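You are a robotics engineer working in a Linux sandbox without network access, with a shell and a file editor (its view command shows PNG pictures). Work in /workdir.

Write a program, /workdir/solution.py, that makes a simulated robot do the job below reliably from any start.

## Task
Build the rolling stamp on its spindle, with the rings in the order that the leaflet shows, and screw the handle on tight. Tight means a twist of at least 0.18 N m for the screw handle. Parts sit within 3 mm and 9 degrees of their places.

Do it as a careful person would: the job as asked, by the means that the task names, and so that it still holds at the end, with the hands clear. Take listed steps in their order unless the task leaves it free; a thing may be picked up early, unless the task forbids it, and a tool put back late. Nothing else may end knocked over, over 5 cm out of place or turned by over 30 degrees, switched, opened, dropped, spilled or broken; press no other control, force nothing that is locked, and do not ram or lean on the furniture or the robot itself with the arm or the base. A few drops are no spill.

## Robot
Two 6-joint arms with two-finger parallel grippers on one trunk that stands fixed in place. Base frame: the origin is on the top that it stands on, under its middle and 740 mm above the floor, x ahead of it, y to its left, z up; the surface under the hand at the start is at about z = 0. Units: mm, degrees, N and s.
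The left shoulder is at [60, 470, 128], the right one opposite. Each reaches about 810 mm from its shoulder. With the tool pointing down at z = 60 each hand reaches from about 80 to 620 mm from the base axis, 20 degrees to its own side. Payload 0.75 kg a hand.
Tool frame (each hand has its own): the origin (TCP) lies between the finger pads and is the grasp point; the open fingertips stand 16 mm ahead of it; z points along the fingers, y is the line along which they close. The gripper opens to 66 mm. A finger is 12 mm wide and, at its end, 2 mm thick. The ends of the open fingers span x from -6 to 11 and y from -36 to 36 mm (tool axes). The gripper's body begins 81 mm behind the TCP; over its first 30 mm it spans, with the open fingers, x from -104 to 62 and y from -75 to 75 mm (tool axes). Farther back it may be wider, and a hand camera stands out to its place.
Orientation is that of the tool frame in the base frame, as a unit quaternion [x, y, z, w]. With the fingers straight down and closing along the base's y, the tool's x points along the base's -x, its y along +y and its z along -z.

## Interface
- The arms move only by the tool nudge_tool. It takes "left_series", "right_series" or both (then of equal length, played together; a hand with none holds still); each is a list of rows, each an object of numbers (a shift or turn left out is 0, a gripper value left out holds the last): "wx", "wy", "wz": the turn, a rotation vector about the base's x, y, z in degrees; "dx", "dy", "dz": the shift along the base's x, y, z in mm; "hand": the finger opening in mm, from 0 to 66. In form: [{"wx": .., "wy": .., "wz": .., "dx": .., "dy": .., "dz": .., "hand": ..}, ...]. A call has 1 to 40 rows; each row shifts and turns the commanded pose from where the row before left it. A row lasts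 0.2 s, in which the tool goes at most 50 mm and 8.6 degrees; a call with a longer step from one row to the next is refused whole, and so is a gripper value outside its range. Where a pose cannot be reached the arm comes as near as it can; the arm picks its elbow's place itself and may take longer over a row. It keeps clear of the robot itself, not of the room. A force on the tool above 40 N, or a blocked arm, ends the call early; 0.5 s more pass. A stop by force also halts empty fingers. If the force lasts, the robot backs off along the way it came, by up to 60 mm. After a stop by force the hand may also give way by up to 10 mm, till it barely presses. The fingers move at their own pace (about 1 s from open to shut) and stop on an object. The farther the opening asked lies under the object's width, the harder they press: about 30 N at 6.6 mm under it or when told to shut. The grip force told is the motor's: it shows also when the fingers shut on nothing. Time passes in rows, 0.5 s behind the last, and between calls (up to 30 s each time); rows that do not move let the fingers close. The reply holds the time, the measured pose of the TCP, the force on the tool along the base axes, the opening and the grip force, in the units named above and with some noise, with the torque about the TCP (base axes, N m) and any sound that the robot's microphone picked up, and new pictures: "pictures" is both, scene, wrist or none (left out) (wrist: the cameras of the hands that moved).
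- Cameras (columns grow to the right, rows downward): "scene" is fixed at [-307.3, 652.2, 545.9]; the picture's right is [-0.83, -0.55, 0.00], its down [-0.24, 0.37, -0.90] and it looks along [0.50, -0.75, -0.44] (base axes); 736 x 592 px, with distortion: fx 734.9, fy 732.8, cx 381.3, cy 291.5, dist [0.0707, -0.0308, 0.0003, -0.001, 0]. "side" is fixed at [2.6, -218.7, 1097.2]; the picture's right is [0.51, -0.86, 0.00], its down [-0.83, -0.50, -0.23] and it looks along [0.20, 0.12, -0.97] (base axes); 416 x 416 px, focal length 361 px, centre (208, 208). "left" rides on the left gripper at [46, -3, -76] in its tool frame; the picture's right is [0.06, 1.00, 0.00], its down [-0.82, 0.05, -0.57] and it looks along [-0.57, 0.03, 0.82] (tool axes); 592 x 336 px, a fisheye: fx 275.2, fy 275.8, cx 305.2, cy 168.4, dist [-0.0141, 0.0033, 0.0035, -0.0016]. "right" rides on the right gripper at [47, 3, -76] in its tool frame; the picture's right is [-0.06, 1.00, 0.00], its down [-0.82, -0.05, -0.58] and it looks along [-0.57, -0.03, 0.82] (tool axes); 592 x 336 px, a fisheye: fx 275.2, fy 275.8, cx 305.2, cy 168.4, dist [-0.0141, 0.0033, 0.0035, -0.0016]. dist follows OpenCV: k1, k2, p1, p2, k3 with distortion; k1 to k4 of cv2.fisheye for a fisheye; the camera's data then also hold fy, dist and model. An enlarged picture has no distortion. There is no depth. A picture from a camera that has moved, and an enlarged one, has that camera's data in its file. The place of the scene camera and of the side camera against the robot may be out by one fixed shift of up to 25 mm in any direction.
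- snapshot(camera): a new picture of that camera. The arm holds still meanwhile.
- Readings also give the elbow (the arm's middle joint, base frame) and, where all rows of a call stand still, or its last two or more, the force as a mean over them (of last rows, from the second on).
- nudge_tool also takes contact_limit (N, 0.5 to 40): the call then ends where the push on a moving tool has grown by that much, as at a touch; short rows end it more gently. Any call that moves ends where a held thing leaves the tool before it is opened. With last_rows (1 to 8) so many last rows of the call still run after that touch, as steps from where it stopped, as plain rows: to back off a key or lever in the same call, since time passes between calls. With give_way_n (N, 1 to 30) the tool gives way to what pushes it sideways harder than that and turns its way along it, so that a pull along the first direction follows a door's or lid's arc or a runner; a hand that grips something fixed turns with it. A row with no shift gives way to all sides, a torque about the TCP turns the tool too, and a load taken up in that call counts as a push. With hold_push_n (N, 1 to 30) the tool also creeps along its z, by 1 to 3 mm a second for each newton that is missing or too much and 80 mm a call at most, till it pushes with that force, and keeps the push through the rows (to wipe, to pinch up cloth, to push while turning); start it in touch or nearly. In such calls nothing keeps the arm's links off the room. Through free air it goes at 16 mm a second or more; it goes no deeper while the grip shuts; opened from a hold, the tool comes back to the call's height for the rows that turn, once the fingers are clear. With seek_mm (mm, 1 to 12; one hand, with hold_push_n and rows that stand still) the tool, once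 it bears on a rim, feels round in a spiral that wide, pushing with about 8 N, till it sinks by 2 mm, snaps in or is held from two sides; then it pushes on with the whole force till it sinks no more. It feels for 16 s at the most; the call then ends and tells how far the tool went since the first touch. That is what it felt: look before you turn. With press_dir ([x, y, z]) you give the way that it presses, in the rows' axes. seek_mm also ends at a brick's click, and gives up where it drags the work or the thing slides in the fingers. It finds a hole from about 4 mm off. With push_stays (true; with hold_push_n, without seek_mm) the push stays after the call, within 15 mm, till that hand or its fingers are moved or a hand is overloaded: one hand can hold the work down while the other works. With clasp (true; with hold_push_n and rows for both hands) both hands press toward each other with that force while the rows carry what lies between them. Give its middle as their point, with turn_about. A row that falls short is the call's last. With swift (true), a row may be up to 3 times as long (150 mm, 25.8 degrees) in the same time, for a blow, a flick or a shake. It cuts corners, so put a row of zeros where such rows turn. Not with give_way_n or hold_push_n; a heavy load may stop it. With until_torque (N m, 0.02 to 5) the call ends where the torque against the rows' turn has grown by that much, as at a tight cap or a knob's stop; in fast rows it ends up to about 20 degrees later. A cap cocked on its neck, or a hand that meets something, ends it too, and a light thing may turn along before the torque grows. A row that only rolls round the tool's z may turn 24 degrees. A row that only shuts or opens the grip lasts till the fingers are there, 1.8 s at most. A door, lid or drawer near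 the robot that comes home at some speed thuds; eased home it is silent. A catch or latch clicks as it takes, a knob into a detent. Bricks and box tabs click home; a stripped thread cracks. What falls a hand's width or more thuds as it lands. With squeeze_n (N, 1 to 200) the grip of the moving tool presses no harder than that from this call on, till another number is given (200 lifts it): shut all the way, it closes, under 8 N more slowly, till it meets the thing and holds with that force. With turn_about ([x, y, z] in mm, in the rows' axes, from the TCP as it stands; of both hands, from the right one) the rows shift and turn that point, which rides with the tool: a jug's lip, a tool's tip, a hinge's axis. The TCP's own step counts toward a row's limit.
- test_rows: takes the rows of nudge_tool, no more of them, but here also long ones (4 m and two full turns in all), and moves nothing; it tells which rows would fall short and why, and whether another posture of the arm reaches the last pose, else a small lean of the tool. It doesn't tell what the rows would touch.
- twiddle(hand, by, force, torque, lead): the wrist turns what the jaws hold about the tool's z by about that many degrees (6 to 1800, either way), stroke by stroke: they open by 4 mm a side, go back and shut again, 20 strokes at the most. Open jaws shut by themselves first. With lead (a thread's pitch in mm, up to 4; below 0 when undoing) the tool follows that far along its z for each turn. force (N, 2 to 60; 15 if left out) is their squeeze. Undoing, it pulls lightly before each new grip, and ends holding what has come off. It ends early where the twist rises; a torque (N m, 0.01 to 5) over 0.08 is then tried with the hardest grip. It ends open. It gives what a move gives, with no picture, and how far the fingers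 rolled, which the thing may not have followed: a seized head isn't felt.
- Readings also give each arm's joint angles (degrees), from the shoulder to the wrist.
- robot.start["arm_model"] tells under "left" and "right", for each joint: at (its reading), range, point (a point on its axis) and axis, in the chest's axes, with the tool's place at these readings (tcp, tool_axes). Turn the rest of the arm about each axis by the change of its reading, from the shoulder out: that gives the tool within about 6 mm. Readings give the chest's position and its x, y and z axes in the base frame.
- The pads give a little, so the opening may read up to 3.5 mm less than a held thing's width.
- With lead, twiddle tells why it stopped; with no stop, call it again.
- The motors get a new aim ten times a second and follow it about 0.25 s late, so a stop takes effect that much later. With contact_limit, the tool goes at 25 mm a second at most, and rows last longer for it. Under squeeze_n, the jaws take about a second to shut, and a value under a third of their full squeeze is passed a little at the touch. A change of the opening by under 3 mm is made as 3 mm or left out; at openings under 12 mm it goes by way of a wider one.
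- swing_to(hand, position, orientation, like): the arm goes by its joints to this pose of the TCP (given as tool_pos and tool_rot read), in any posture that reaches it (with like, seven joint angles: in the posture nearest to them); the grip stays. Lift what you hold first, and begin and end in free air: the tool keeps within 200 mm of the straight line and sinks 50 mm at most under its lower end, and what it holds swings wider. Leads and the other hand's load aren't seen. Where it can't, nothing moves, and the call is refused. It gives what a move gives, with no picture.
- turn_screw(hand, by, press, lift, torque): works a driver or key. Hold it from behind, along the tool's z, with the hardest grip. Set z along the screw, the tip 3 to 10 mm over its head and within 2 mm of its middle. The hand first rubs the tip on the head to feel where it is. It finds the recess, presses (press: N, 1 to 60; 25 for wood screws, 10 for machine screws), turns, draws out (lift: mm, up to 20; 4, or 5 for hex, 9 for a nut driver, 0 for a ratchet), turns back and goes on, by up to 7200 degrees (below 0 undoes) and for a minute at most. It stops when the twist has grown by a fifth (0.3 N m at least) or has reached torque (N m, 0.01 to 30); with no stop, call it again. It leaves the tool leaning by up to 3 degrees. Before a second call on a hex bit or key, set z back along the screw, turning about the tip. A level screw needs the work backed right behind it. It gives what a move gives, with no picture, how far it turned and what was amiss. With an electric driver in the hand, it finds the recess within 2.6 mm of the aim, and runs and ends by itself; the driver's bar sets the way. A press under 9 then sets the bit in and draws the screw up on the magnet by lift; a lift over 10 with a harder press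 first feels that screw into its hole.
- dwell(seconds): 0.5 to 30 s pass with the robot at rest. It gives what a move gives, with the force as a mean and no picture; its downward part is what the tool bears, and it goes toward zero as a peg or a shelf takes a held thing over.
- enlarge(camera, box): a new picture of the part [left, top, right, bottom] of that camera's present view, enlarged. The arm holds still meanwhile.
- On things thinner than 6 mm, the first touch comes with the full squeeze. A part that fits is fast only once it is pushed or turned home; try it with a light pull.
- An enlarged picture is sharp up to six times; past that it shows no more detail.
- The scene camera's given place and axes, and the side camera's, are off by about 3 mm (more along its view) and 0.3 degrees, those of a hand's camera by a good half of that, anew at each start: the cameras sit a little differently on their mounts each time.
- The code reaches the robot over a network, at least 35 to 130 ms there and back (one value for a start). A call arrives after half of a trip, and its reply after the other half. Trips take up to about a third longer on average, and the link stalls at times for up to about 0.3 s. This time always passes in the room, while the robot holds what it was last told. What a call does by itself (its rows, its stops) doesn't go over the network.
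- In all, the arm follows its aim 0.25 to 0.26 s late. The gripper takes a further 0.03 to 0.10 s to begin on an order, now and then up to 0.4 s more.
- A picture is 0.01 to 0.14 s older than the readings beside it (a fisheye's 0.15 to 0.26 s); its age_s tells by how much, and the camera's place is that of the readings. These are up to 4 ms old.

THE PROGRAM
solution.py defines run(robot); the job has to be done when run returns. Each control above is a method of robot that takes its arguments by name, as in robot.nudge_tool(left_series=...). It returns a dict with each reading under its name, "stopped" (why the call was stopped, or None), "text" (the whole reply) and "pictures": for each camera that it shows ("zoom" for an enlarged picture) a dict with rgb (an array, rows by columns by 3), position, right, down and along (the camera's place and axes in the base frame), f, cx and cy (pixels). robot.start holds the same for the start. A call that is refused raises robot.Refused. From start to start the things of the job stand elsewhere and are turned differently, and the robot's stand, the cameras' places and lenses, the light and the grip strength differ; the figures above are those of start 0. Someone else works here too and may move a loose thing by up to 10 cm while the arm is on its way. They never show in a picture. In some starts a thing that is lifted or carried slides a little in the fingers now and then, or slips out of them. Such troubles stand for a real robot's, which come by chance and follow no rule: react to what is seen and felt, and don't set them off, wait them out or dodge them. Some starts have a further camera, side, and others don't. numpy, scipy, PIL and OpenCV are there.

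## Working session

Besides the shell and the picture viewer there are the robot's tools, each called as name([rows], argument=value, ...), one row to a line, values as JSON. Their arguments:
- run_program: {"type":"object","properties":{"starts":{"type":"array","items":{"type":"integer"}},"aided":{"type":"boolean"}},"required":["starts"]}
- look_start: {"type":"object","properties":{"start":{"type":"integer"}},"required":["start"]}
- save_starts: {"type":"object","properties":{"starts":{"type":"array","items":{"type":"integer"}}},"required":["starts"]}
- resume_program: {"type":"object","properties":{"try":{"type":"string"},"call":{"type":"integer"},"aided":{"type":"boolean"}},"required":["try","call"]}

Start 0 reads:
clock: 0.0
left_tool_pos: [288.7, 205.9, 286.8]
left_tool_rot: [0.0, 1.0, 0.004, -0.003]
left_wrist_force: [0.2, 0.6, -0.3]
left_wrist_torque: [-0.03, 0.03, 0.01]
left_opening: 65.9
left_grip_force: 0.0
left_joint angles: [49.1, -0.5, 0.0, 79.3, 0.0, 101.7, 49.0]
left_elbow: [96.8, 426.8, 428.9]
right_tool_pos: [300.2, -469.9, 326.4]
right_tool_rot: [0.0, 1.0, 0.0, -0.004]
right_wrist_force: [0.8, -0.3, -0.7]
right_wrist_torque: [-0.03, -0.01, 0.01]
right_opening: 65.9
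right_grip_force: 0.1
right_joint angles: [0.0, -19.3, 0.0, 90.7, 0.0, 108.9, -0.1]
right_elbow: [16.9, -469.8, 430.9]
chest position: [0.0, 0.1, 127.9]
chest axes: [[1.0, 0.0, 0.0], [0.0, 1.0, 0.0], [0.0, 0.0, 1.0]]
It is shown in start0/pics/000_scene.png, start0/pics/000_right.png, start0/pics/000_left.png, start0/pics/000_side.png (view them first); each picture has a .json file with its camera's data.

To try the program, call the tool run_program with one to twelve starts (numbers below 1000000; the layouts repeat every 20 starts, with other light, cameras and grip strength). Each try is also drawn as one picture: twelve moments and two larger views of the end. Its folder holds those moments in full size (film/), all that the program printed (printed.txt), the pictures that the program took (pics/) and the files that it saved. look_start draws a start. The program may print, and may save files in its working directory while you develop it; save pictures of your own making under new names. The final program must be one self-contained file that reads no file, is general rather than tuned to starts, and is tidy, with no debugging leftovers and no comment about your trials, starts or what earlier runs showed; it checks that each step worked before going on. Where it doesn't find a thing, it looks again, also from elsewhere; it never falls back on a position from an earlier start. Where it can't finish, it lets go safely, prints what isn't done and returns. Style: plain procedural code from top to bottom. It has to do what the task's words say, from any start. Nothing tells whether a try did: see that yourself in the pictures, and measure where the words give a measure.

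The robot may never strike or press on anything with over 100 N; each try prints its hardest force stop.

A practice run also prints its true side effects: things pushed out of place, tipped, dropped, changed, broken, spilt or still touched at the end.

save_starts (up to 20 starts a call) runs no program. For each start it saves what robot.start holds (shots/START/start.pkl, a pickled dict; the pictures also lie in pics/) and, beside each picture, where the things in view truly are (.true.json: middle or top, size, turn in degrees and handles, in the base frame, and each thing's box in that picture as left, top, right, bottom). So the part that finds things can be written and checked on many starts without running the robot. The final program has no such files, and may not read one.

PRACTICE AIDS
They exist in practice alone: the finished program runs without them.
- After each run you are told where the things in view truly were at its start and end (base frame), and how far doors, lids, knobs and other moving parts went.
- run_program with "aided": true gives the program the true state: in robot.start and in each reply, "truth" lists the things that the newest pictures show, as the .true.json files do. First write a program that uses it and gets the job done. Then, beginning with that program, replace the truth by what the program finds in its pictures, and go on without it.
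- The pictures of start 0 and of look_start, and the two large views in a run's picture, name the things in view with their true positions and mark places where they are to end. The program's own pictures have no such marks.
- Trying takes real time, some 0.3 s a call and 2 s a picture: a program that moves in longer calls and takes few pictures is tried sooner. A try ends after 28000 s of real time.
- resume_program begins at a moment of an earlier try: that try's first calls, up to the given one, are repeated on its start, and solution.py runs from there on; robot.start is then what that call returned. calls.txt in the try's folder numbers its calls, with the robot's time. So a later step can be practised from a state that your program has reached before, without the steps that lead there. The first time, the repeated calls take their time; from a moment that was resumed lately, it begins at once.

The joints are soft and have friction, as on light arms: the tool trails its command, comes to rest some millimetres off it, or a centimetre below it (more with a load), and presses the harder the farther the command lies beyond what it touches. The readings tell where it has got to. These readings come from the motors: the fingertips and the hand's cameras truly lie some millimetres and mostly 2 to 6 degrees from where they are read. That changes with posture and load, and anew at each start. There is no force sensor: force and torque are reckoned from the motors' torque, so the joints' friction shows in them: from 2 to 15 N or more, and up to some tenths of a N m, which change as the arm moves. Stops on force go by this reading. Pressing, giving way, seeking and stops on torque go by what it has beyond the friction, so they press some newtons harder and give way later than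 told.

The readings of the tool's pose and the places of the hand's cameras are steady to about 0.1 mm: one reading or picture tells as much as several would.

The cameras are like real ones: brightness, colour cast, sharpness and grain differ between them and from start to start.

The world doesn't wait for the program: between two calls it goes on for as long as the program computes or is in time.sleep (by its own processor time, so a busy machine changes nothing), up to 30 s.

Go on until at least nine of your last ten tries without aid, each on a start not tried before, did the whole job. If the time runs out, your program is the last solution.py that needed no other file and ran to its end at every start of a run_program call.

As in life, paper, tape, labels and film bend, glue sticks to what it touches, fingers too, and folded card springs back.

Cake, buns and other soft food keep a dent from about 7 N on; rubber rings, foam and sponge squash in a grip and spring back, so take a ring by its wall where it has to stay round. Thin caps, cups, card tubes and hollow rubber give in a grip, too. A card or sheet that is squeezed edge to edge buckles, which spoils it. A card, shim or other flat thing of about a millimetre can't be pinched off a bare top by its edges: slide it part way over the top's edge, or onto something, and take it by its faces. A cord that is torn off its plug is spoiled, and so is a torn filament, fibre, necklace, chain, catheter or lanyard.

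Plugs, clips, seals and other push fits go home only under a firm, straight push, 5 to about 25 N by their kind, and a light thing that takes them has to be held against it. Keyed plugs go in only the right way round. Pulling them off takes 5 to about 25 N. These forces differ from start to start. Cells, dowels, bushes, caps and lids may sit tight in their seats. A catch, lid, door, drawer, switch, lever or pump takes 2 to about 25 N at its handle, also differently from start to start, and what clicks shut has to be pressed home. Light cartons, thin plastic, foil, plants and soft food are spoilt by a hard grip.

```bash
cd /workdir; ls -laR . | head -50; cat start0/pics/*.json; nproc; free -g; python3 -V; pip list 2>/dev/null | head -50
```

```text
.:
total 16
drwxr-xr-x  4 agent agent 4096 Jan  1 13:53 .
drwxr-xr-x 22 root  root  4096 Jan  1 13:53 ..
drwxr-xr-x  2 agent agent 4096 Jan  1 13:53 pics
drwxr-xr-x  3 agent agent 4096 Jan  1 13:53 start0

./pics:
total 8
drwxr-xr-x 2 agent agent 4096 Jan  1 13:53 .
drwxr-xr-x 4 agent agent 4096 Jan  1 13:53 ..

./start0:
total 12
drwxr-xr-x 3 agent agent 4096 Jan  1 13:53 .
drwxr-xr-x 4 agent agent 4096 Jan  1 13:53 ..
drwxr-xr-x 2 agent agent 4096 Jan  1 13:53 pics

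./start0/pics:
total 1480
drwxr-xr-x 2 agent agent   4096 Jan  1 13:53 .
drwxr-xr-x 3 agent agent   4096 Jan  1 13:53 ..
-rw-r--r-- 1 agent agent    272 Jan  1  1970 000_left.json
-rw-r--r-- 1 agent agent 318649 Jan  1  1970 000_left.png
-rw-r--r-- 1 agent agent    275 Jan  1  1970 000_right.json
-rw-r--r-- 1 agent agent 305044 Jan  1  1970 000_right.png
-rw-r--r-- 1 agent agent    274 Jan  1  1970 000_scene.json
-rw-r--r-- 1 agent agent 567923 Jan  1  1970 000_scene.png
-rw-r--r-- 1 agent agent    194 Jan  1  1970 000_side.json
-rw-r--r-- 1 agent agent 293137 Jan  1  1970 000_side.png
{"position": [243.2, 202.6, 362.8], "right": [-0.0584, 0.9983, 0.0083], "down": [0.8201, 0.0432, 0.5704], "along": [0.5692, 0.0402, -0.8213], "f": 275.2, "cx": 305.2, "cy": 168.4, "fy": 275.8, "dist": [-0.0141, 0.0033, 0.0035, -0.0016], "model": "fisheye", "age_s": 0.183}{"position": [254.5, -467.7, 401.6], "right": [0.0596, 0.9983, -0.0005], "down": [0.8204, -0.0487, 0.5698], "along": [0.5688, -0.0344, -0.8218], "f": 275.2, "cx": 305.2, "cy": 168.4, "fy": 275.8, "dist": [-0.0141, 0.0033, 0.0035, -0.0016], "model": "fisheye", "age_s": 0.231}{"position": [-307.3, 652.2, 545.9], "right": [-0.833, -0.5533, 0.0], "down": [-0.2425, 0.3651, -0.8989], "along": [0.4973, -0.7487, -0.4382], "f": 734.9, "cx": 381.3, "cy": 291.5, "fy": 732.8, "dist": [0.0707, -0.0308, 0.0003, -0.001, 0], "model": "radial", "age_s": 0.105}{"position": [2.6, -218.7, 1097.2], "right": [0.5149, -0.8573, 0.0], "down": [-0.8345, -0.5012, -0.229], "along": [0.1963, 0.1179, -0.9734], "f": 361.4, "cx": 208.0, "cy": 208.0, "age_s": 0.107}2
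               total        used        free      shared  buff/cache   available
Mem:               3           0           3           0           0           3
Swap:              0           0           0
Python 3.13.15
```

View /workdir/start0/pics/000_scene.png

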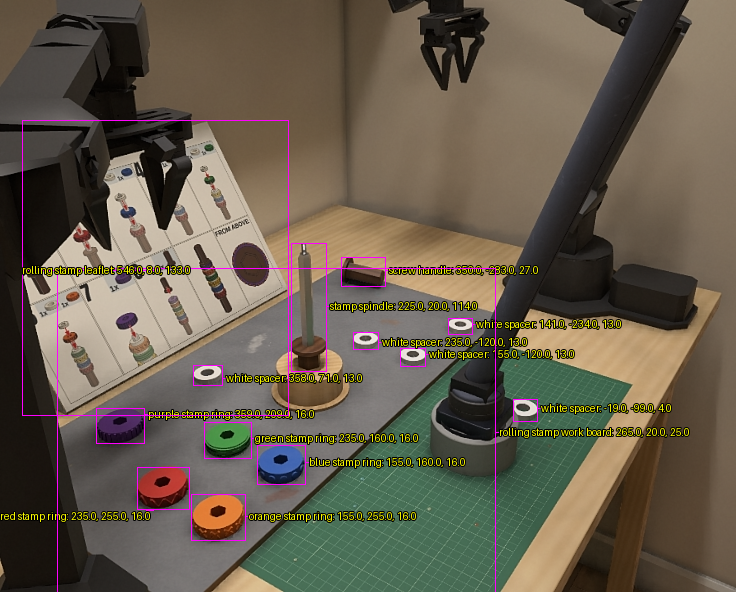

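View /workdir/start0/pics/000_right.png

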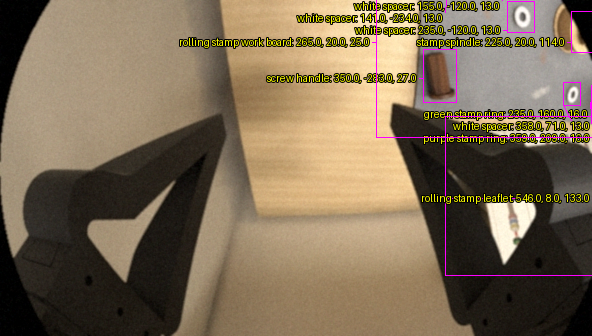

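View /workdir/start0/pics/000_left.png

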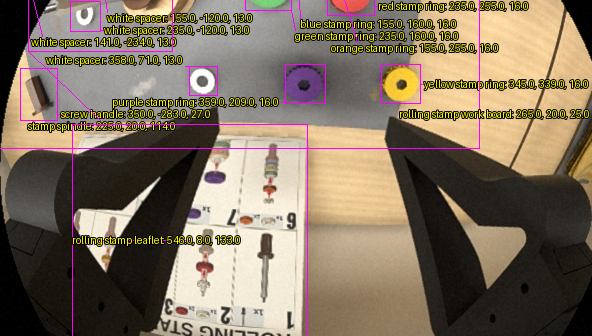

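View /workdir/start0/pics/000_side.png

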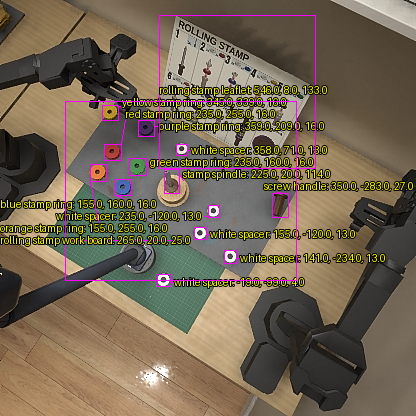

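save_starts(starts=[0,1,2,3,4,5,6,7,8,9,10,11,12,13,14,15,16,17,18,19])

```text
shots/0: start.pkl, pics/000_scene.true.json, pics/000_right.true.json, pics/000_left.true.json, pics/000_side.true.json
shots/1: start.pkl, pics/000_scene.true.json, pics/000_right.true.json, pics/000_left.true.json, pics/000_side.true.json
shots/2: start.pkl, pics/000_scene.true.json, pics/000_right.true.json, pics/000_left.true.json, pics/000_side.true.json
shots/3: start.pkl, pics/000_scene.true.json, pics/000_right.true.json, pics/000_left.true.json, pics/000_side.true.json
shots/4: start.pkl, pics/000_scene.true.json, pics/000_right.true.json, pics/000_left.true.json, pics/000_side.true.json
shots/5: start.pkl, pics/000_scene.true.json, pics/000_right.true.json, pics/000_left.true.json, pics/000_side.true.json
shots/6: start.pkl, pics/000_scene.true.json, pics/000_right.true.json, pics/000_left.true.json, pics/000_side.true.json
shots/7: start.pkl, pics/000_scene.true.json, pics/000_right.true.json, pics/000_left.true.json, pics/000_side.true.json
shots/8: start.pkl, pics/000_scene.true.json, pics/000_right.true.json, pics/000_left.true.json, pics/000_side.true.json
shots/9: start.pkl, pics/000_scene.true.json, pics/000_right.true.json, pics/000_left.true.json, pics/000_side.true.json
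shots/10: start.pkl, pics/000_scene.true.json, pics/000_right.true.json, pics/000_left.true.json, pics/000_side.true.json
shots/11: start.pkl, pics/000_scene.true.json, pics/000_right.true.json, pics/000_left.true.json, pics/000_side.true.json
shots/12: start.pkl, pics/000_scene.true.json, pics/000_right.true.json, pics/000_left.true.json, pics/000_side.true.json
shots/13: start.pkl, pics/000_scene.true.json, pics/000_right.true.json, pics/000_left.true.json, pics/000_side.true.json
shots/14: start.pkl, pics/000_scene.true.json, pics/000_right.true.json, pics/000_left.true.json, pics/000_side.true.json
shots/15: start.pkl, pics/000_scene.true.json, pics/000_right.true.json, pics/000_left.true.json, pics/000_side.true.json
shots/16: start.pkl, pics/000_scene.true.json, pics/000_right.true.json, pics/000_left.true.json, pics/000_side.true.json
shots/17: start.pkl, pics/000_scene.true.json, pics/000_right.true.json, pics/000_left.true.json, pics/000_side.true.json
shots/18: start.pkl, pics/000_scene.true.json, pics/000_right.true.json, pics/000_left.true.json, pics/000_side.true.json
shots/19: start.pkl, pics/000_scene.true.json, pics/000_right.true.json, pics/000_left.true.json, pics/000_side.true.json
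```

```bash
cd /workdir; ls -R shots | head -40; cat shots/0/pics/*scene*.true.json; python3 -c "
import pickle
d=pickle.load(open('shots/0/start.pkl','rb'))
for k,v in d.items():
    if k=='pictures':
        for c,p in v.items(): print(c,{a:(b if a!='rgb' else b.shape) for a,b in p.items()})
    else: print(k,repr(v))
"; python3 -c "import numpy, scipy, cv2, PIL; print(numpy.__version__, scipy.__version__, cv2.__version__, PIL.__version__)"; python3 -c "import matplotlib"
```

```text
shots:
0
1
10
11
12
13
14
15
16
17
18
19
2
3
4
5
6
7
8
9

shots/0:
pics
start.pkl

shots/0/pics:
000_left.json
000_left.png
000_left.true.json
000_right.json
000_right.png
000_right.true.json
000_scene.json
000_scene.png
000_scene.true.json
000_side.json
000_side.png
000_side.true.json

{"time_s": 0.0, "things": [{"name": "red stamp ring", "centre": [235.0, 255.0, 16.0], "size": [50.0, 51.0, 14.0], "yaw": -90.0, "tilt": 0, "foot_top_z": [9.0, 23.0], "box": [137, 467, 189, 509]}, {"name": "white spacer", "centre": [155.0, -120.0, 13.0], "size": [36.0, 34.0, 8.0], "yaw": 90.0, "tilt": 0, "foot_top_z": [9.0, 17.0], "box": [400, 348, 425, 366]}, {"name": "blue stamp ring", "centre": [155.0, 160.0, 16.0], "size": [50.0, 51.0, 14.0], "yaw": -73.0, "tilt": 0, "foot_top_z": [9.0, 23.0], "box": [257, 445, 305, 484]}, {"name": "white spacer", "centre": [141.0, -234.0, 13.0], "size": [36.0, 34.0, 8.0], "yaw": -42.0, "tilt": 0, "foot_top_z": [9.0, 17.0], "box": [448, 318, 472, 334]}, {"name": "yellow stamp ring", "centre": [345.0, 339.0, 16.0], "size": [50.0, 51.0, 14.0], "yaw": -9.0, "tilt": 0, "foot_top_z": [9.0, 23.0]}, {"name": "white spacer", "centre": [235.0, -120.0, 13.0], "size": [36.0, 34.0, 8.0], "yaw": 90.0, "tilt": 0, "foot_top_z": [9.0, 17.0], "box": [353, 332, 378, 349]}, {"name": "green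 stamp ring", "centre": [235.0, 160.0, 16.0], "size": [50.0, 51.0, 14.0], "yaw": -39.0, "tilt": 0, "foot_top_z": [9.0, 23.0], "box": [204, 422, 251, 458]}, {"name": "white spacer", "centre": [-19.0, -99.0, 4.0], "size": [36.0, 34.0, 8.0], "yaw": 100.0, "tilt": 0, "foot_top_z": [0.0, 8.0], "box": [513, 399, 537, 421]}, {"name": "orange stamp ring", "centre": [155.0, 255.0, 16.0], "size": [50.0, 51.0, 14.0], "yaw": -22.0, "tilt": 0, "foot_top_z": [9.0, 23.0], "box": [191, 494, 245, 540]}, {"name": "white spacer", "centre": [358.0, 71.0, 13.0], "size": [36.0, 34.0, 8.0], "yaw": -32.0, "tilt": 0, "foot_top_z": [9.0, 17.0], "box": [193, 365, 222, 385]}, {"name": "purple stamp ring", "centre": [359.0, 209.0, 16.0], "size": [50.0, 51.0, 14.0], "yaw": -67.0, "tilt": 0, "foot_top_z": [9.0, 23.0], "box": [96, 408, 144, 443]}, {"name": "screw handle", "centre": [350.0, -283.0, 27.0], "size": [44.0, 41.0, 66.0], "yaw": -75.0, "tilt": 95, "foot_top_z": [3.0, 51.0], "box": [341, 257, 385, 286]}, {"name": "stamp spindle", "centre": [225.0, 20.0, 114.0], "size": [44.0, 44.0, 202.0], "yaw": -90.0, "tilt": 0, "foot_top_z": [13.0, 215.0], "box": [291, 243, 326, 371]}, {"name": "rolling stamp work board", "centre": [265.0, 20.0, 25.0], "size": [660.0, 320.0, 49.0], "yaw": -90.0, "tilt": 0, "foot_top_z": [0.0, 49.0], "box": [57, 268, 495, 598]}, {"name": "rolling stamp leaflet", "centre": [546.0, 8.0, 133.0], "size": [420.0, 193.0, 265.0], "yaw": -90.0, "tilt": 0, "foot_top_z": [0.0, 265.0], "box": [22, 120, 288, 415]}]}stopped None
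text 'clock: 0.0\nleft_tool_pos: [288.7, 205.9, 286.8]\nleft_tool_rot: [0.0, 1.0, 0.004, -0.003]\nleft_wrist_force: [0.2, 0.6, -0.3]\nleft_wrist_torque: [-0.03, 0.03, 0.01]\nleft_opening: 65.9\nleft_grip_force: 0.0\nleft_joint angles: [49.1, -0.5, 0.0, 79.3, 0.0, 101.7, 49.0]\nleft_elbow: [96.8, 426.8, 428.9]\nright_tool_pos: [300.2, -469.9, 326.4]\nright_tool_rot: [0.0, 1.0, 0.0, -0.004]\nright_wrist_force: [0.8, -0.3, -0.7]\nright_wrist_torque: [-0.03, -0.01, 0.01]\nright_opening: 65.9\nright_grip_force: 0.1\nright_joint angles: [0.0, -19.3, 0.0, 90.7, 0.0, 108.9, -0.1]\nright_elbow: [16.9, -469.8, 430.9]\nchest position: [0.0, 0.1, 127.9]\nchest axes: [[1.0, 0.0, 0.0], [0.0, 1.0, 0.0], [0.0, 0.0, 1.0]]'
clock 0.0
left_tool_pos [288.7, 205.9, 286.8]
left_tool_rot [0.0, 1.0, 0.004, -0.003]
left_wrist_force [0.2, 0.6, -0.3]
left_wrist_torque [-0.03, 0.03, 0.01]
left_opening 65.9
left_grip_force 0.0
left_joint angles [49.1, -0.5, 0.0, 79.3, 0.0, 101.7, 49.0]
left_elbow [96.8, 426.8, 428.9]
right_tool_pos [300.2, -469.9, 326.4]
right_tool_rot [0.0, 1.0, 0.0, -0.004]
right_wrist_force [0.8, -0.3, -0.7]
right_wrist_torque [-0.03, -0.01, 0.01]
right_opening 65.9
right_grip_force 0.1
right_joint angles [0.0, -19.3, 0.0, 90.7, 0.0, 108.9, -0.1]
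right_elbow [16.9, -469.8, 430.9]
chest position [0.0, 0.1, 127.9]
chest axes [[1.0, 0.0, 0.0], [0.0, 1.0, 0.0], [0.0, 0.0, 1.0]]
scene {'position': array([-307.3,  652.2,  545.9]), 'right': array([-0.833 , -0.5533,  0.    ]), 'down': array([-0.2425,  0.3651, -0.8989]), 'along': array([ 0.4973, -0.7487, -0.4382]), 'f': 734.9, 'cx': 381.3, 'cy': 291.5, 'fy': 732.8, 'dist': array([ 0.0707, -0.0308,  0.0003, -0.001 ,  0.    ]), 'model': 'radial', 'age_s': 0.105, 'rgb': (592, 736, 3)}
right {'position': array([ 254.5, -467.7,  401.6]), 'right': array([ 5.960e-02,  9.983e-01, -5.000e-04]), 'down': array([ 0.8204, -0.0487,  0.5698]), 'along': array([ 0.5688, -0.0344, -0.8218]), 'f': 275.2, 'cx': 305.2, 'cy': 168.4, 'fy': 275.8, 'dist': array([-0.0141,  0.0033,  0.0035, -0.0016]), 'model': 'fisheye', 'age_s': 0.231, 'rgb': (336, 592, 3)}
left {'position': array([243.2, 202.6, 362.8]), 'right': array([-0.0584,  0.9983,  0.0083]), 'down': array([0.8201, 0.0432, 0.5704]), 'along': array([ 0.5692,  0.0402, -0.8213]), 'f': 275.2, 'cx': 305.2, 'cy': 168.4, 'fy': 275.8, 'dist': array([-0.0141,  0.0033,  0.0035, -0.0016]), 'model': 'fisheye', 'age_s': 0.183, 'rgb': (336, 592, 3)}
side {'position': array([   2.6, -218.7, 1097.2]), 'right': array([ 0.5149, -0.8573,  0.    ]), 'down': array([-0.8345, -0.5012, -0.229 ]), 'along': array([ 0.1963,  0.1179, -0.9734]), 'f': 361.4, 'cx': 208.0, 'cy': 208.0, 'age_s': 0.107, 'rgb': (416, 416, 3)}
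arm_model {'left': {'at': [49.09, -0.47, 0.0, 79.34, 0.0, 101.72, 49.03], 'range': [[-175.0, 175.0], [-104.0, 70.0], [0.0, 0.0], [2.0, 178.0], [-175.0, 175.0], [-105.0, 126.0], [-175.0, 175.0]], 'point': [[60.0, 470.0, -48.0], [60.0, 470.0, 0.0], [60.0, 470.0, 0.0], [97.4, 426.9, 300.5], [225.9, 278.6, 339.1], [290.1, 204.4, 358.4], [289.4, 205.2, 253.7]], 'axis': [[0.0, 0.0, -1.0], [0.7557, 0.6549, 0.0], [0.0, 0.0, 0.0], [0.7557, 0.6549, 0.0], [-0.6425, 0.7415, -0.193], [0.7557, 0.6549, 0.0], [0.0068, -0.0078, 0.9999]], 'slides': [False, False, False, False, False, False, False], 'tcp': [288.9, 206.0, 158.7], 'tool_axes': [[-1.0, 0.0002, 0.006], [0.0002, 1.0, 0.0078], [-0.006, 0.0078, -1.0]]}, 'right': {'at': [0.04, -19.27, 0.0, 90.75, -0.03, 108.94, -0.06], 'range': [[-175.0, 175.0], [-104.0, 70.0], [0.0, 0.0], [2.0, 178.0], [-175.0, 175.0], [-105.0, 126.0], [-175.0, 175.0]], 'point': [[60.0, -470.0, -48.0], [60.0, -470.0, 0.0], [60.0, -470.0, 0.0], [17.2, -470.0, 302.9], [206.8, -469.9, 366.4], [301.7, -469.8, 398.2], [300.9, -469.9, 293.5]], 'axis': [[0.0, 0.0, 1.0], [-0.0007, 1.0, 0.0], [0.0, 0.0, 0.0], [-0.0007, 1.0, 0.0], [0.9482, 0.0007, 0.3177], [-0.0006, 1.0, -0.0005], [-0.0073, -0.0005, -1.0]], 'slides': [False, False, False, False, False, False, False], 'tcp': [300.3, -469.9, 198.5], 'tool_axes': [[-1.0, -0.0009, 0.0065], [-0.0009, 1.0, -0.0005], [-0.0065, -0.0005, -1.0]]}}
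2.3.5 1.16.1 4.12.0 12.3.0Traceback (most recent call last):
  File "<string>", line 1, in <module>
    import matplotlib
ModuleNotFoundError: No module named 'matplotlib'
```

```bash
cd /workdir; python3 -c "
import json,glob,pickle
for s in range(20):
    d=pickle.load(open(f'shots/{s}/start.pkl','rb'))
    T={}
    for f in glob.glob(f'shots/{s}/pics/*.true.json'):
        for t in json.load(open(f))['things']:
            T[(t['name'],tuple(t['centre']))]=t
    print('---',s,list(d['pictures']),d['left_tool_pos'],d['right_tool_pos'],d['chest position'],d['pictures']['scene']['position'], d['arm_model']['left']['point'][1])
    for k in sorted(T):
        t=T[k]; print('   ',t['name'],t['centre'],t['size'],t['yaw'],t['tilt'],t['foot_top_z'])
" > layouts.txt; head -120 layouts.txt; grep -- --- layouts.txt
```

```text
--- 0 ['scene', 'right', 'left', 'side'] [288.7, 205.9, 286.8] [300.2, -469.9, 326.4] [0.0, 0.1, 127.9] [-307.3  652.2  545.9] [60.0, 470.0, 0.0]
    blue stamp ring [155.0, 160.0, 16.0] [50.0, 51.0, 14.0] -73.0 0 [9.0, 23.0]
    green stamp ring [235.0, 160.0, 16.0] [50.0, 51.0, 14.0] -39.0 0 [9.0, 23.0]
    orange stamp ring [155.0, 255.0, 16.0] [50.0, 51.0, 14.0] -22.0 0 [9.0, 23.0]
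    purple stamp ring [359.0, 209.0, 16.0] [50.0, 51.0, 14.0] -67.0 0 [9.0, 23.0]
    red stamp ring [235.0, 255.0, 16.0] [50.0, 51.0, 14.0] -90.0 0 [9.0, 23.0]
    rolling stamp leaflet [546.0, 8.0, 133.0] [420.0, 193.0, 265.0] -90.0 0 [0.0, 265.0]
    rolling stamp work board [265.0, 20.0, 25.0] [660.0, 320.0, 49.0] -90.0 0 [0.0, 49.0]
    screw handle [350.0, -283.0, 27.0] [44.0, 41.0, 66.0] -75.0 95 [3.0, 51.0]
    stamp spindle [225.0, 20.0, 114.0] [44.0, 44.0, 202.0] -90.0 0 [13.0, 215.0]
    white spacer [-19.0, -99.0, 4.0] [36.0, 34.0, 8.0] 100.0 0 [0.0, 8.0]
    white spacer [141.0, -234.0, 13.0] [36.0, 34.0, 8.0] -42.0 0 [9.0, 17.0]
    white spacer [155.0, -120.0, 13.0] [36.0, 34.0, 8.0] 90.0 0 [9.0, 17.0]
    white spacer [235.0, -120.0, 13.0] [36.0, 34.0, 8.0] 90.0 0 [9.0, 17.0]
    white spacer [358.0, 71.0, 13.0] [36.0, 34.0, 8.0] -32.0 0 [9.0, 17.0]
    yellow stamp ring [345.0, 339.0, 16.0] [50.0, 51.0, 14.0] -9.0 0 [9.0, 23.0]
--- 1 ['scene', 'right', 'left', 'side'] [283.7, 63.5, 284.1] [286.0, -209.2, 286.4] [-0.1, 0.0, 128.2] [-87.1  -3.1 624.7] [60.0, 470.0, 0.0]
    blue stamp ring [155.0, 110.0, 16.0] [50.0, 51.0, 14.0] -73.0 0 [9.0, 23.0]
    green stamp ring [235.0, 110.0, 16.0] [50.0, 51.0, 14.0] -39.0 0 [9.0, 23.0]
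    orange stamp ring [153.0, 261.0, 16.0] [50.0, 51.0, 14.0] -105.0 0 [9.0, 23.0]
    purple stamp ring [379.0, -127.0, 16.0] [50.0, 51.0, 14.0] 122.0 0 [9.0, 23.0]
    red stamp ring [235.0, 205.0, 16.0] [50.0, 51.0, 14.0] -90.0 0 [9.0, 23.0]
    rolling stamp leaflet [540.0, -30.0, 133.0] [420.0, 193.0, 265.0] -90.0 0 [0.0, 265.0]
    rolling stamp work board [265.0, -30.0, 25.0] [660.0, 320.0, 49.0] -90.0 0 [0.0, 49.0]
    screw handle [252.0, -370.0, 23.0] [44.0, 41.0, 66.0] -57.0 104 [-6.0, 51.0]
    stamp spindle [225.0, -30.0, 114.0] [44.0, 44.0, 202.0] -90.0 0 [13.0, 215.0]
    white spacer [48.0, -143.0, 4.0] [36.0, 34.0, 8.0] -133.0 0 [0.0, 8.0]
    white spacer [141.0, -266.0, 13.0] [36.0, 34.0, 8.0] 67.0 0 [9.0, 17.0]
    white spacer [155.0, -170.0, 13.0] [36.0, 34.0, 8.0] 90.0 0 [9.0, 17.0]
    white spacer [235.0, -265.0, 13.0] [36.0, 34.0, 8.0] 90.0 0 [9.0, 17.0]
    white spacer [389.0, -206.0, 13.0] [36.0, 34.0, 8.0] 45.0 0 [9.0, 17.0]
    yellow stamp ring [357.0, 259.0, 16.0] [50.0, 51.0, 14.0] 19.0 0 [9.0, 23.0]
--- 2 ['scene', 'right', 'left', 'side'] [305.1, 181.1, 316.4] [278.9, -80.5, 284.9] [-0.2, 0.1, 127.9] [-285.5  636.3  556.2] [60.0, 470.0, 0.0]
    blue stamp ring [155.0, 160.0, 16.0] [50.0, 51.0, 14.0] -73.0 0 [9.0, 23.0]
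    green stamp ring [235.0, 160.0, 16.0] [50.0, 51.0, 14.0] -39.0 0 [9.0, 23.0]
    orange stamp ring [155.0, 255.0, 16.0] [50.0, 51.0, 14.0] -22.0 0 [9.0, 23.0]
    purple stamp ring [358.0, 149.0, 16.0] [50.0, 51.0, 14.0] -125.0 0 [9.0, 23.0]
    red stamp ring [235.0, 255.0, 16.0] [50.0, 51.0, 14.0] -90.0 0 [9.0, 23.0]
    rolling stamp leaflet [540.0, 20.0, 133.0] [420.0, 193.0, 265.0] -90.0 0 [0.0, 265.0]
    rolling stamp work board [265.0, 20.0, 25.0] [660.0, 320.0, 49.0] -90.0 0 [0.0, 49.0]
    screw handle [377.0, -257.0, 27.0] [44.0, 41.0, 66.0] 35.0 95 [3.0, 51.0]
    stamp spindle [225.0, 20.0, 114.0] [44.0, 44.0, 202.0] -90.0 0 [13.0, 215.0]
    white spacer [-44.0, -166.0, 4.0] [36.0, 34.0, 8.0] -103.0 0 [0.0, 8.0]
    white spacer [155.0, -120.0, 13.0] [36.0, 34.0, 8.0] 90.0 0 [9.0, 17.0]
    white spacer [235.0, -120.0, 13.0] [36.0, 34.0, 8.0] 90.0 0 [9.0, 17.0]
    white spacer [257.0, -246.0, 13.0] [36.0, 34.0, 8.0] -93.0 0 [9.0, 17.0]
    white spacer [391.0, -19.0, 13.0] [36.0, 34.0, 8.0] 168.0 0 [9.0, 17.0]
    yellow stamp ring [356.0, 296.0, 16.0] [50.0, 51.0, 14.0] 140.0 0 [9.0, 23.0]
--- 3 ['scene', 'right', 'left', 'side'] [302.4, 183.8, 286.5] [285.7, -51.5, 285.1] [0.0, -0.0, 128.1] [319.  818.9 486.6] [60.0, 470.0, 0.0]
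    blue stamp ring [155.0, 160.0, 16.0] [50.0, 51.0, 14.0] -73.0 0 [9.0, 23.0]
    green stamp ring [235.0, 160.0, 16.0] [50.0, 51.0, 14.0] -39.0 0 [9.0, 23.0]
    orange stamp ring [142.0, 314.0, 16.0] [50.0, 51.0, 14.0] 115.0 0 [9.0, 23.0]
    purple stamp ring [342.0, 163.0, 16.0] [50.0, 51.0, 14.0] -91.0 0 [9.0, 23.0]
    red stamp ring [235.0, 255.0, 16.0] [50.0, 51.0, 14.0] -90.0 0 [9.0, 23.0]
    rolling stamp leaflet [547.0, 3.0, 133.0] [420.0, 193.0, 265.0] -91.0 0 [0.0, 265.0]
    rolling stamp work board [265.0, 20.0, 25.0] [660.0, 320.0, 49.0] -90.0 0 [0.0, 49.0]
    screw handle [367.0, -245.0, 27.0] [44.0, 41.0, 66.0] -3.0 95 [3.0, 51.0]
    stamp spindle [225.0, 20.0, 114.0] [44.0, 44.0, 202.0] -90.0 0 [13.0, 215.0]
    white spacer [98.0, -227.0, 10.0] [36.0, 34.0, 8.0] 28.0 22 [-2.0, 23.0]
    white spacer [155.0, -215.0, 13.0] [36.0, 34.0, 8.0] 90.0 0 [9.0, 17.0]
    white spacer [155.0, -120.0, 13.0] [36.0, 34.0, 8.0] 90.0 0 [9.0, 17.0]
    white spacer [235.0, -120.0, 13.0] [36.0, 34.0, 8.0] 90.0 0 [9.0, 17.0]
    white spacer [336.0, 69.0, 13.0] [36.0, 34.0, 8.0] 20.0 0 [9.0, 17.0]
    yellow stamp ring [379.0, 288.0, 16.0] [50.0, 51.0, 14.0] -116.0 0 [9.0, 23.0]
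--- 4 ['scene', 'right', 'left', 'side'] [283.5, 59.4, 285.3] [286.2, -208.8, 321.0] [-0.2, 0.1, 127.9] [442.9 772.7 421.3] [60.0, 470.0, 0.0]
    blue stamp ring [155.0, 110.0, 16.0] [50.0, 51.0, 14.0] -73.0 0 [9.0, 23.0]
    green stamp ring [235.0, 110.0, 16.0] [50.0, 51.0, 14.0] -39.0 0 [9.0, 23.0]
    orange stamp ring [9.0, 256.0, 7.0] [50.0, 51.0, 14.0] -72.0 0 [0.0, 14.0]
    purple stamp ring [354.0, 79.0, 16.0] [50.0, 51.0, 14.0] 39.0 0 [9.0, 23.0]
    red stamp ring [235.0, 205.0, 16.0] [50.0, 51.0, 14.0] -90.0 0 [9.0, 23.0]
    rolling stamp leaflet [541.0, -17.0, 133.0] [420.0, 193.0, 265.0] -91.0 0 [0.0, 265.0]
    rolling stamp work board [265.0, -30.0, 25.0] [660.0, 320.0, 49.0] -90.0 0 [0.0, 49.0]
    screw handle [405.0, -286.0, 27.0] [44.0, 41.0, 66.0] -168.0 95 [3.0, 51.0]
    stamp spindle [225.0, -30.0, 114.0] [44.0, 44.0, 202.0] -90.0 0 [13.0, 215.0]
    white spacer [35.0, -243.0, 4.0] [36.0, 34.0, 8.0] -147.0 0 [0.0, 8.0]
    white spacer [54.0, -173.0, 4.0] [36.0, 34.0, 8.0] 165.0 0 [0.0, 8.0]
    white spacer [155.0, -265.0, 13.0] [36.0, 34.0, 8.0] 90.0 0 [9.0, 17.0]
    white spacer [155.0, -170.0, 13.0] [36.0, 34.0, 8.0] 90.0 0 [9.0, 17.0]
    white spacer [394.0, -189.0, 13.0] [36.0, 34.0, 8.0] -133.0 0 [9.0, 17.0]
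    yellow stamp ring [352.0, 245.0, 16.0] [50.0, 51.0, 14.0] 43.0 0 [9.0, 23.0]
--- 5 ['scene', 'right', 'left', 'side'] [300.3, 188.7, 286.5] [300.2, -469.9, 326.1] [-0.1, -0.1, 128.0] [316.5 821.3 454.8] [60.0, 470.0, 0.0]
    blue stamp ring [155.0, 160.0, 16.0] [50.0, 51.0, 14.0] -73.0 0 [9.0, 23.0]
    green stamp ring [235.0, 160.0, 16.0] [50.0, 51.0, 14.0] -39.0 0 [9.0, 23.0]
    orange stamp ring [155.0, 255.0, 16.0] [50.0, 51.0, 14.0] -22.0 0 [9.0, 23.0]
    purple stamp ring [336.0, 64.0, 16.0] [50.0, 51.0, 14.0] -98.0 0 [9.0, 23.0]
    red stamp ring [235.0, 255.0, 16.0] [50.0, 51.0, 14.0] -90.0 0 [9.0, 23.0]
    rolling stamp leaflet [540.0, 20.0, 133.0] [420.0, 193.0, 265.0] -90.0 0 [0.0, 265.0]
    rolling stamp work board [265.0, 20.0, 25.0] [660.0, 320.0, 49.0] -90.0 0 [0.0, 49.0]
    screw handle [376.0, -234.0, 27.0] [44.0, 41.0, 66.0] 140.0 95 [3.0, 51.0]
    stamp spindle [225.0, 20.0, 114.0] [44.0, 44.0, 202.0] -90.0 0 [13.0, 215.0]
    white spacer [69.0, -195.0, 4.0] [36.0, 34.0, 8.0] 17.0 0 [0.0, 8.0]
    white spacer [155.0, -120.0, 13.0] [36.0, 34.0, 8.0] 90.0 0 [9.0, 17.0]
    white spacer [235.0, -120.0, 13.0] [36.0, 34.0, 8.0] 90.0 0 [9.0, 17.0]
    white spacer [262.0, -233.0, 13.0] [36.0, 34.0, 8.0] 170.0 0 [9.0, 17.0]
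    white spacer [363.0, -15.0, 13.0] [36.0, 34.0, 8.0] 88.0 0 [9.0, 17.0]
    yellow stamp ring [313.0, 347.0, 16.0] [50.0, 51.0, 14.0] -35.0 0 [9.0, 23.0]
--- 6 ['scene', 'right', 'left', 'side'] [295.3, 195.9, 286.3] [282.6, -67.4, 284.9] [-0.1, 0.0, 128.0] [ 542.7 1194.8  445.2] [60.0, 470.0, 0.0]
    blue stamp ring [266.0, 329.0, 16.0] [50.0, 51.0, 14.0] -19.0 0 [9.0, 23.0]
    green stamp ring [335.0, 160.0, 16.0] [50.0, 51.0, 14.0] -39.0 0 [9.0, 23.0]
    orange stamp ring [132.0, 306.0, 7.0] [50.0, 51.0, 14.0] 116.0 0 [0.0, 14.0]
    purple stamp ring [467.0, 162.0, 16.0] [50.0, 51.0, 14.0] 102.0 0 [9.0, 23.0]
    red stamp ring [335.0, 255.0, 16.0] [50.0, 51.0, 14.0] -90.0 0 [9.0, 23.0]
    rolling stamp leaflet [641.0, -52.0, 133.0] [420.0, 193.0, 265.0] -89.0 0 [0.0, 265.0]
    rolling stamp work board [365.0, 20.0, 25.0] [660.0, 320.0, 49.0] -90.0 0 [0.0, 49.0]
    screw handle [442.0, -243.0, 27.0] [44.0, 41.0, 66.0] -91.0 95 [3.0, 51.0]
    stamp spindle [325.0, 20.0, 114.0] [44.0, 44.0, 202.0] -90.0 0 [13.0, 215.0]
    white spacer [161.0, -218.0, 4.0] [36.0, 34.0, 8.0] 39.0 0 [0.0, 8.0]
    white spacer [255.0, -120.0, 13.0] [36.0, 34.0, 8.0] 90.0 0 [9.0, 17.0]
    white spacer [335.0, -120.0, 13.0] [36.0, 34.0, 8.0] 90.0 0 [9.0, 17.0]
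    white spacer [365.0, -246.0, 13.0] [36.0, 34.0, 8.0] 46.0 0 [9.0, 17.0]
    white spacer [476.0, 62.0, 13.0] [36.0, 34.0, 8.0] 130.0 0 [9.0, 17.0]
    yellow stamp ring [424.0, 317.0, 16.0] [50.0, 51.0, 14.0] -14.0 0 [9.0, 23.0]
--- 7 ['scene', 'right', 'left', 'side'] [301.1, 187.4, 286.2] [300.2, -470.0, 326.6] [0.0, -0.1, 128.1] [ 74.5 815.2 351. ] [60.0, 470.0, 0.0]
    blue stamp ring [255.0, 160.0, 16.0] [50.0, 51.0, 14.0] -73.0 0 [9.0, 23.0]
    green stamp ring [335.0, 160.0, 16.0] [50.0, 51.0, 14.0] -39.0 0 [9.0, 23.0]
    orange stamp ring [255.0, 255.0, 16.0] [50.0, 51.0, 14.0] -22.0 0 [9.0, 23.0]
    purple stamp ring [469.0, 185.0, 16.0] [50.0, 51.0, 14.0] 66.0 0 [9.0, 23.0]
    red stamp ring [335.0, 255.0, 16.0] [50.0, 51.0, 14.0] -90.0 0 [9.0, 23.0]
    rolling stamp leaflet [649.0, 39.0, 133.0] [420.0, 193.0, 265.0] -90.0 0 [0.0, 265.0]
    rolling stamp work board [365.0, 20.0, 25.0] [660.0, 320.0, 49.0] -90.0 0 [0.0, 49.0]
--- 0 ['scene', 'right', 'left', 'side'] [288.7, 205.9, 286.8] [300.2, -469.9, 326.4] [0.0, 0.1, 127.9] [-307.3  652.2  545.9] [60.0, 470.0, 0.0]
--- 1 ['scene', 'right', 'left', 'side'] [283.7, 63.5, 284.1] [286.0, -209.2, 286.4] [-0.1, 0.0, 128.2] [-87.1  -3.1 624.7] [60.0, 470.0, 0.0]
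--- 2 ['scene', 'right', 'left', 'side'] [305.1, 181.1, 316.4] [278.9, -80.5, 284.9] [-0.2, 0.1, 127.9] [-285.5  636.3  556.2] [60.0, 470.0, 0.0]
--- 3 ['scene', 'right', 'left', 'side'] [302.4, 183.8, 286.5] [285.7, -51.5, 285.1] [0.0, -0.0, 128.1] [319.  818.9 486.6] [60.0, 470.0, 0.0]
--- 4 ['scene', 'right', 'left', 'side'] [283.5, 59.4, 285.3] [286.2, -208.8, 321.0] [-0.2, 0.1, 127.9] [442.9 772.7 421.3] [60.0, 470.0, 0.0]
--- 5 ['scene', 'right', 'left', 'side'] [300.3, 188.7, 286.5] [300.2, -469.9, 326.1] [-0.1, -0.1, 128.0] [316.5 821.3 454.8] [60.0, 470.0, 0.0]
--- 6 ['scene', 'right', 'left', 'side'] [295.3, 195.9, 286.3] [282.6, -67.4, 284.9] [-0.1, 0.0, 128.0] [ 542.7 1194.8  445.2] [60.0, 470.0, 0.0]
--- 7 ['scene', 'right', 'left', 'side'] [301.1, 187.4, 286.2] [300.2, -470.0, 326.6] [0.0, -0.1, 128.1] [ 74.5 815.2 351. ] [60.0, 470.0, 0.0]
--- 8 ['scene', 'right', 'left', 'side'] [275.7, 91.5, 285.5] [293.2, -200.0, 286.6] [0.2, 0.0, 128.1] [-340.1  491.1  522. ] [60.0, 470.0, 0.0]
--- 9 ['scene', 'right', 'left', 'side'] [273.5, 98.1, 285.3] [320.7, -151.2, 285.7] [0.1, 0.2, 128.0] [-319.   601.3  407.6] [60.0, 470.0, 0.0]
--- 10 ['scene', 'right', 'left', 'side'] [309.7, 173.7, 286.2] [283.7, -61.6, 284.7] [0.2, -0.1, 128.1] [ 467.8 1125.4  545. ] [60.0, 470.0, 0.0]
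--- 11 ['scene', 'right', 'left', 'side'] [267.3, 114.3, 286.0] [323.5, -143.8, 285.8] [-0.1, -0.1, 128.0] [-328.9  585.1  451.7] [60.0, 470.0, 0.0]
--- 12 ['scene', 'right', 'left', 'side'] [311.0, 169.7, 285.8] [267.4, -112.6, 285.7] [-0.2, 0.1, 127.8] [442.8 781.2 362.6] [60.0, 470.0, 0.0]
--- 13 ['scene', 'right', 'left', 'side'] [324.4, 142.8, 286.1] [319.5, -153.4, 285.6] [0.0, 0.0, 127.9] [-596.2  751.5  609.6] [60.0, 470.0, 0.0]
--- 14 ['scene', 'right', 'left', 'side'] [327.9, 260.9, 286.4] [300.6, -469.6, 326.4] [-0.0, -0.0, 128.0] [ 37.7 830.6 400.6] [60.0, 470.0, 0.0]
--- 15 ['scene', 'right', 'left', 'side'] [289.0, 205.1, 286.1] [278.1, -80.6, 285.1] [0.2, 0.2, 127.9] [-322.7  695.   523.6] [60.0, 470.0, 0.0]
--- 16 ['scene', 'right', 'left', 'side'] [303.4, 183.0, 286.8] [273.8, -95.7, 284.8] [-0.0, 0.1, 128.0] [422.4 831.4 375.1] [60.0, 470.0, 0.0]
--- 17 ['scene', 'right', 'left', 'side'] [285.1, 56.9, 284.5] [304.4, -181.7, 314.3] [-0.0, -0.1, 128.0] [446.5 745.8 333.1] [60.0, 470.0, 0.0]
--- 18 ['scene', 'right', 'left', 'side'] [296.9, 194.2, 286.2] [279.4, -77.9, 285.2] [-0.0, -0.1, 127.8] [517.4 753.5 380.9] [60.0, 470.0, 0.0]
--- 19 ['scene', 'right', 'left', 'side'] [280.7, 73.5, 284.7] [323.1, -145.5, 285.2] [0.2, -0.0, 128.0] [-385.8  556.4  389.9] [60.0, 470.0, 0.0]
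```

```bash
cd /workdir; mkdir -p v; python3 -c "
import cv2,numpy as np
for k in range(0,20,4):
    ims=[cv2.imread(f'shots/{s}/pics/000_scene.png') for s in range(k,k+4)]
    ims=[cv2.resize(i,(736,592)) for i in ims]
    cv2.imwrite(f'v/scene{k}.png',np.vstack([np.hstack(ims[:2]),np.hstack(ims[2:])]))
"
```

```text
(no output)
```

```bash
cd /workdir; grep -E "handle|spindle|leaflet" layouts.txt | paste - - - | sed 's/\[44.0, 41.0, 66.0\]//; s/\[420.0, 193.0, 265.0\]//; s/\[44.0, 44.0, 202.0\]//; s/rolling stamp //; s/  */ /g'; echo; grep -E "spacer|ring" layouts.txt | awk '{print}' | grep -vE " 0 \[(9|0).0" ; ls v
```

```text
 leaflet [546.0, 8.0, 133.0] -90.0 0 [0.0, 265.0]	 screw handle [350.0, -283.0, 27.0] -75.0 95 [3.0, 51.0]	 stamp spindle [225.0, 20.0, 114.0] -90.0 0 [13.0, 215.0]
 leaflet [540.0, -30.0, 133.0] -90.0 0 [0.0, 265.0]	 screw handle [252.0, -370.0, 23.0] -57.0 104 [-6.0, 51.0]	 stamp spindle [225.0, -30.0, 114.0] -90.0 0 [13.0, 215.0]
 leaflet [540.0, 20.0, 133.0] -90.0 0 [0.0, 265.0]	 screw handle [377.0, -257.0, 27.0] 35.0 95 [3.0, 51.0]	 stamp spindle [225.0, 20.0, 114.0] -90.0 0 [13.0, 215.0]
 leaflet [547.0, 3.0, 133.0] -91.0 0 [0.0, 265.0]	 screw handle [367.0, -245.0, 27.0] -3.0 95 [3.0, 51.0]	 stamp spindle [225.0, 20.0, 114.0] -90.0 0 [13.0, 215.0]
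 leaflet [541.0, -17.0, 133.0] -91.0 0 [0.0, 265.0]	 screw handle [405.0, -286.0, 27.0] -168.0 95 [3.0, 51.0]	 stamp spindle [225.0, -30.0, 114.0] -90.0 0 [13.0, 215.0]
 leaflet [540.0, 20.0, 133.0] -90.0 0 [0.0, 265.0]	 screw handle [376.0, -234.0, 27.0] 140.0 95 [3.0, 51.0]	 stamp spindle [225.0, 20.0, 114.0] -90.0 0 [13.0, 215.0]
 leaflet [641.0, -52.0, 133.0] -89.0 0 [0.0, 265.0]	 screw handle [442.0, -243.0, 27.0] -91.0 95 [3.0, 51.0]	 stamp spindle [325.0, 20.0, 114.0] -90.0 0 [13.0, 215.0]
 leaflet [649.0, 39.0, 133.0] -90.0 0 [0.0, 265.0]	 screw handle [377.0, -273.0, 27.0] -111.0 95 [3.0, 51.0]	 stamp spindle [325.0, 20.0, 114.0] -90.0 0 [13.0, 215.0]
 leaflet [640.0, -80.0, 133.0] -90.0 0 [0.0, 265.0]	 screw handle [488.0, -303.0, 27.0] 5.0 95 [3.0, 51.0]	 stamp spindle [325.0, -80.0, 114.0] -90.0 0 [13.0, 215.0]
 leaflet [590.0, -30.0, 133.0] -90.0 0 [0.0, 265.0]	 screw handle [357.0, -292.0, 27.0] 135.0 95 [3.0, 51.0]	 stamp spindle [275.0, -30.0, 114.0] -90.0 0 [13.0, 215.0]
 leaflet [540.0, 20.0, 133.0] -90.0 0 [0.0, 265.0]	 screw handle [293.0, -250.0, 27.0] -101.0 95 [3.0, 51.0]	 stamp spindle [225.0, 20.0, 114.0] -90.0 0 [13.0, 215.0]
 leaflet [592.0, -14.0, 133.0] -89.0 0 [0.0, 265.0]	 screw handle [423.0, -311.0, 27.0] 19.0 95 [3.0, 51.0]	 stamp spindle [275.0, -30.0, 114.0] -90.0 0 [13.0, 215.0]
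 leaflet [543.0, 3.0, 133.0] -90.0 0 [0.0, 265.0]	 screw handle [242.0, -289.0, 22.0] -163.0 90 [-7.0, 51.0]	 stamp spindle [225.0, 20.0, 114.0] -90.0 0 [13.0, 215.0]
 leaflet [645.0, -93.0, 133.0] -89.0 0 [0.0, 265.0]	 screw handle [419.0, -366.0, 27.0] -86.0 95 [3.0, 51.0]	 stamp spindle [325.0, -80.0, 114.0] -90.0 0 [13.0, 215.0]
 leaflet [545.0, 37.0, 133.0] -90.0 0 [0.0, 265.0]	 screw handle [299.0, -304.0, 24.0] 142.0 90 [3.0, 45.0]	 stamp spindle [225.0, 20.0, 114.0] -90.0 0 [13.0, 215.0]
 leaflet [540.0, 20.0, 133.0] -90.0 0 [0.0, 265.0]	 screw handle [334.0, -297.0, 24.0] -164.0 90 [3.0, 45.0]	 stamp spindle [225.0, 20.0, 114.0] -90.0 0 [13.0, 215.0]
 leaflet [540.0, 20.0, 133.0] -90.0 0 [0.0, 265.0]	 screw handle [384.0, -272.0, 27.0] 176.0 95 [3.0, 51.0]	 stamp spindle [225.0, 20.0, 114.0] -90.0 0 [13.0, 215.0]
 leaflet [545.0, -56.0, 133.0] -90.0 0 [0.0, 265.0]	 screw handle [313.0, -341.0, 22.0] -165.0 90 [-7.0, 51.0]	 stamp spindle [225.0, -30.0, 114.0] -90.0 0 [13.0, 215.0]
 leaflet [640.0, 20.0, 133.0] -90.0 0 [0.0, 265.0]	 screw handle [417.0, -279.0, 27.0] -119.0 95 [3.0, 51.0]	 stamp spindle [325.0, 20.0, 114.0] -90.0 0 [13.0, 215.0]
 leaflet [640.0, -80.0, 133.0] -91.0 0 [0.0, 265.0]	 screw handle [422.0, -341.0, 27.0] -131.0 95 [3.0, 51.0]	 stamp spindle [325.0, -80.0, 114.0] -90.0 0 [13.0, 215.0]

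    white spacer [98.0, -227.0, 10.0] [36.0, 34.0, 8.0] 28.0 22 [-2.0, 23.0]
    white spacer [190.0, -284.0, 9.0] [36.0, 34.0, 8.0] 175.0 16 [0.0, 18.0]
    white spacer [139.0, -182.0, 9.0] [36.0, 34.0, 8.0] 165.0 16 [-1.0, 18.0]
    white spacer [100.0, -216.0, 11.0] [36.0, 34.0, 8.0] 169.0 24 [-1.0, 23.0]
    yellow stamp ring [324.0, 356.0, 14.0] [50.0, 51.0, 14.0] 164.0 18 [-2.0, 31.0]
scene0.png
scene12.png
scene16.png
scene4.png
scene8.png
```

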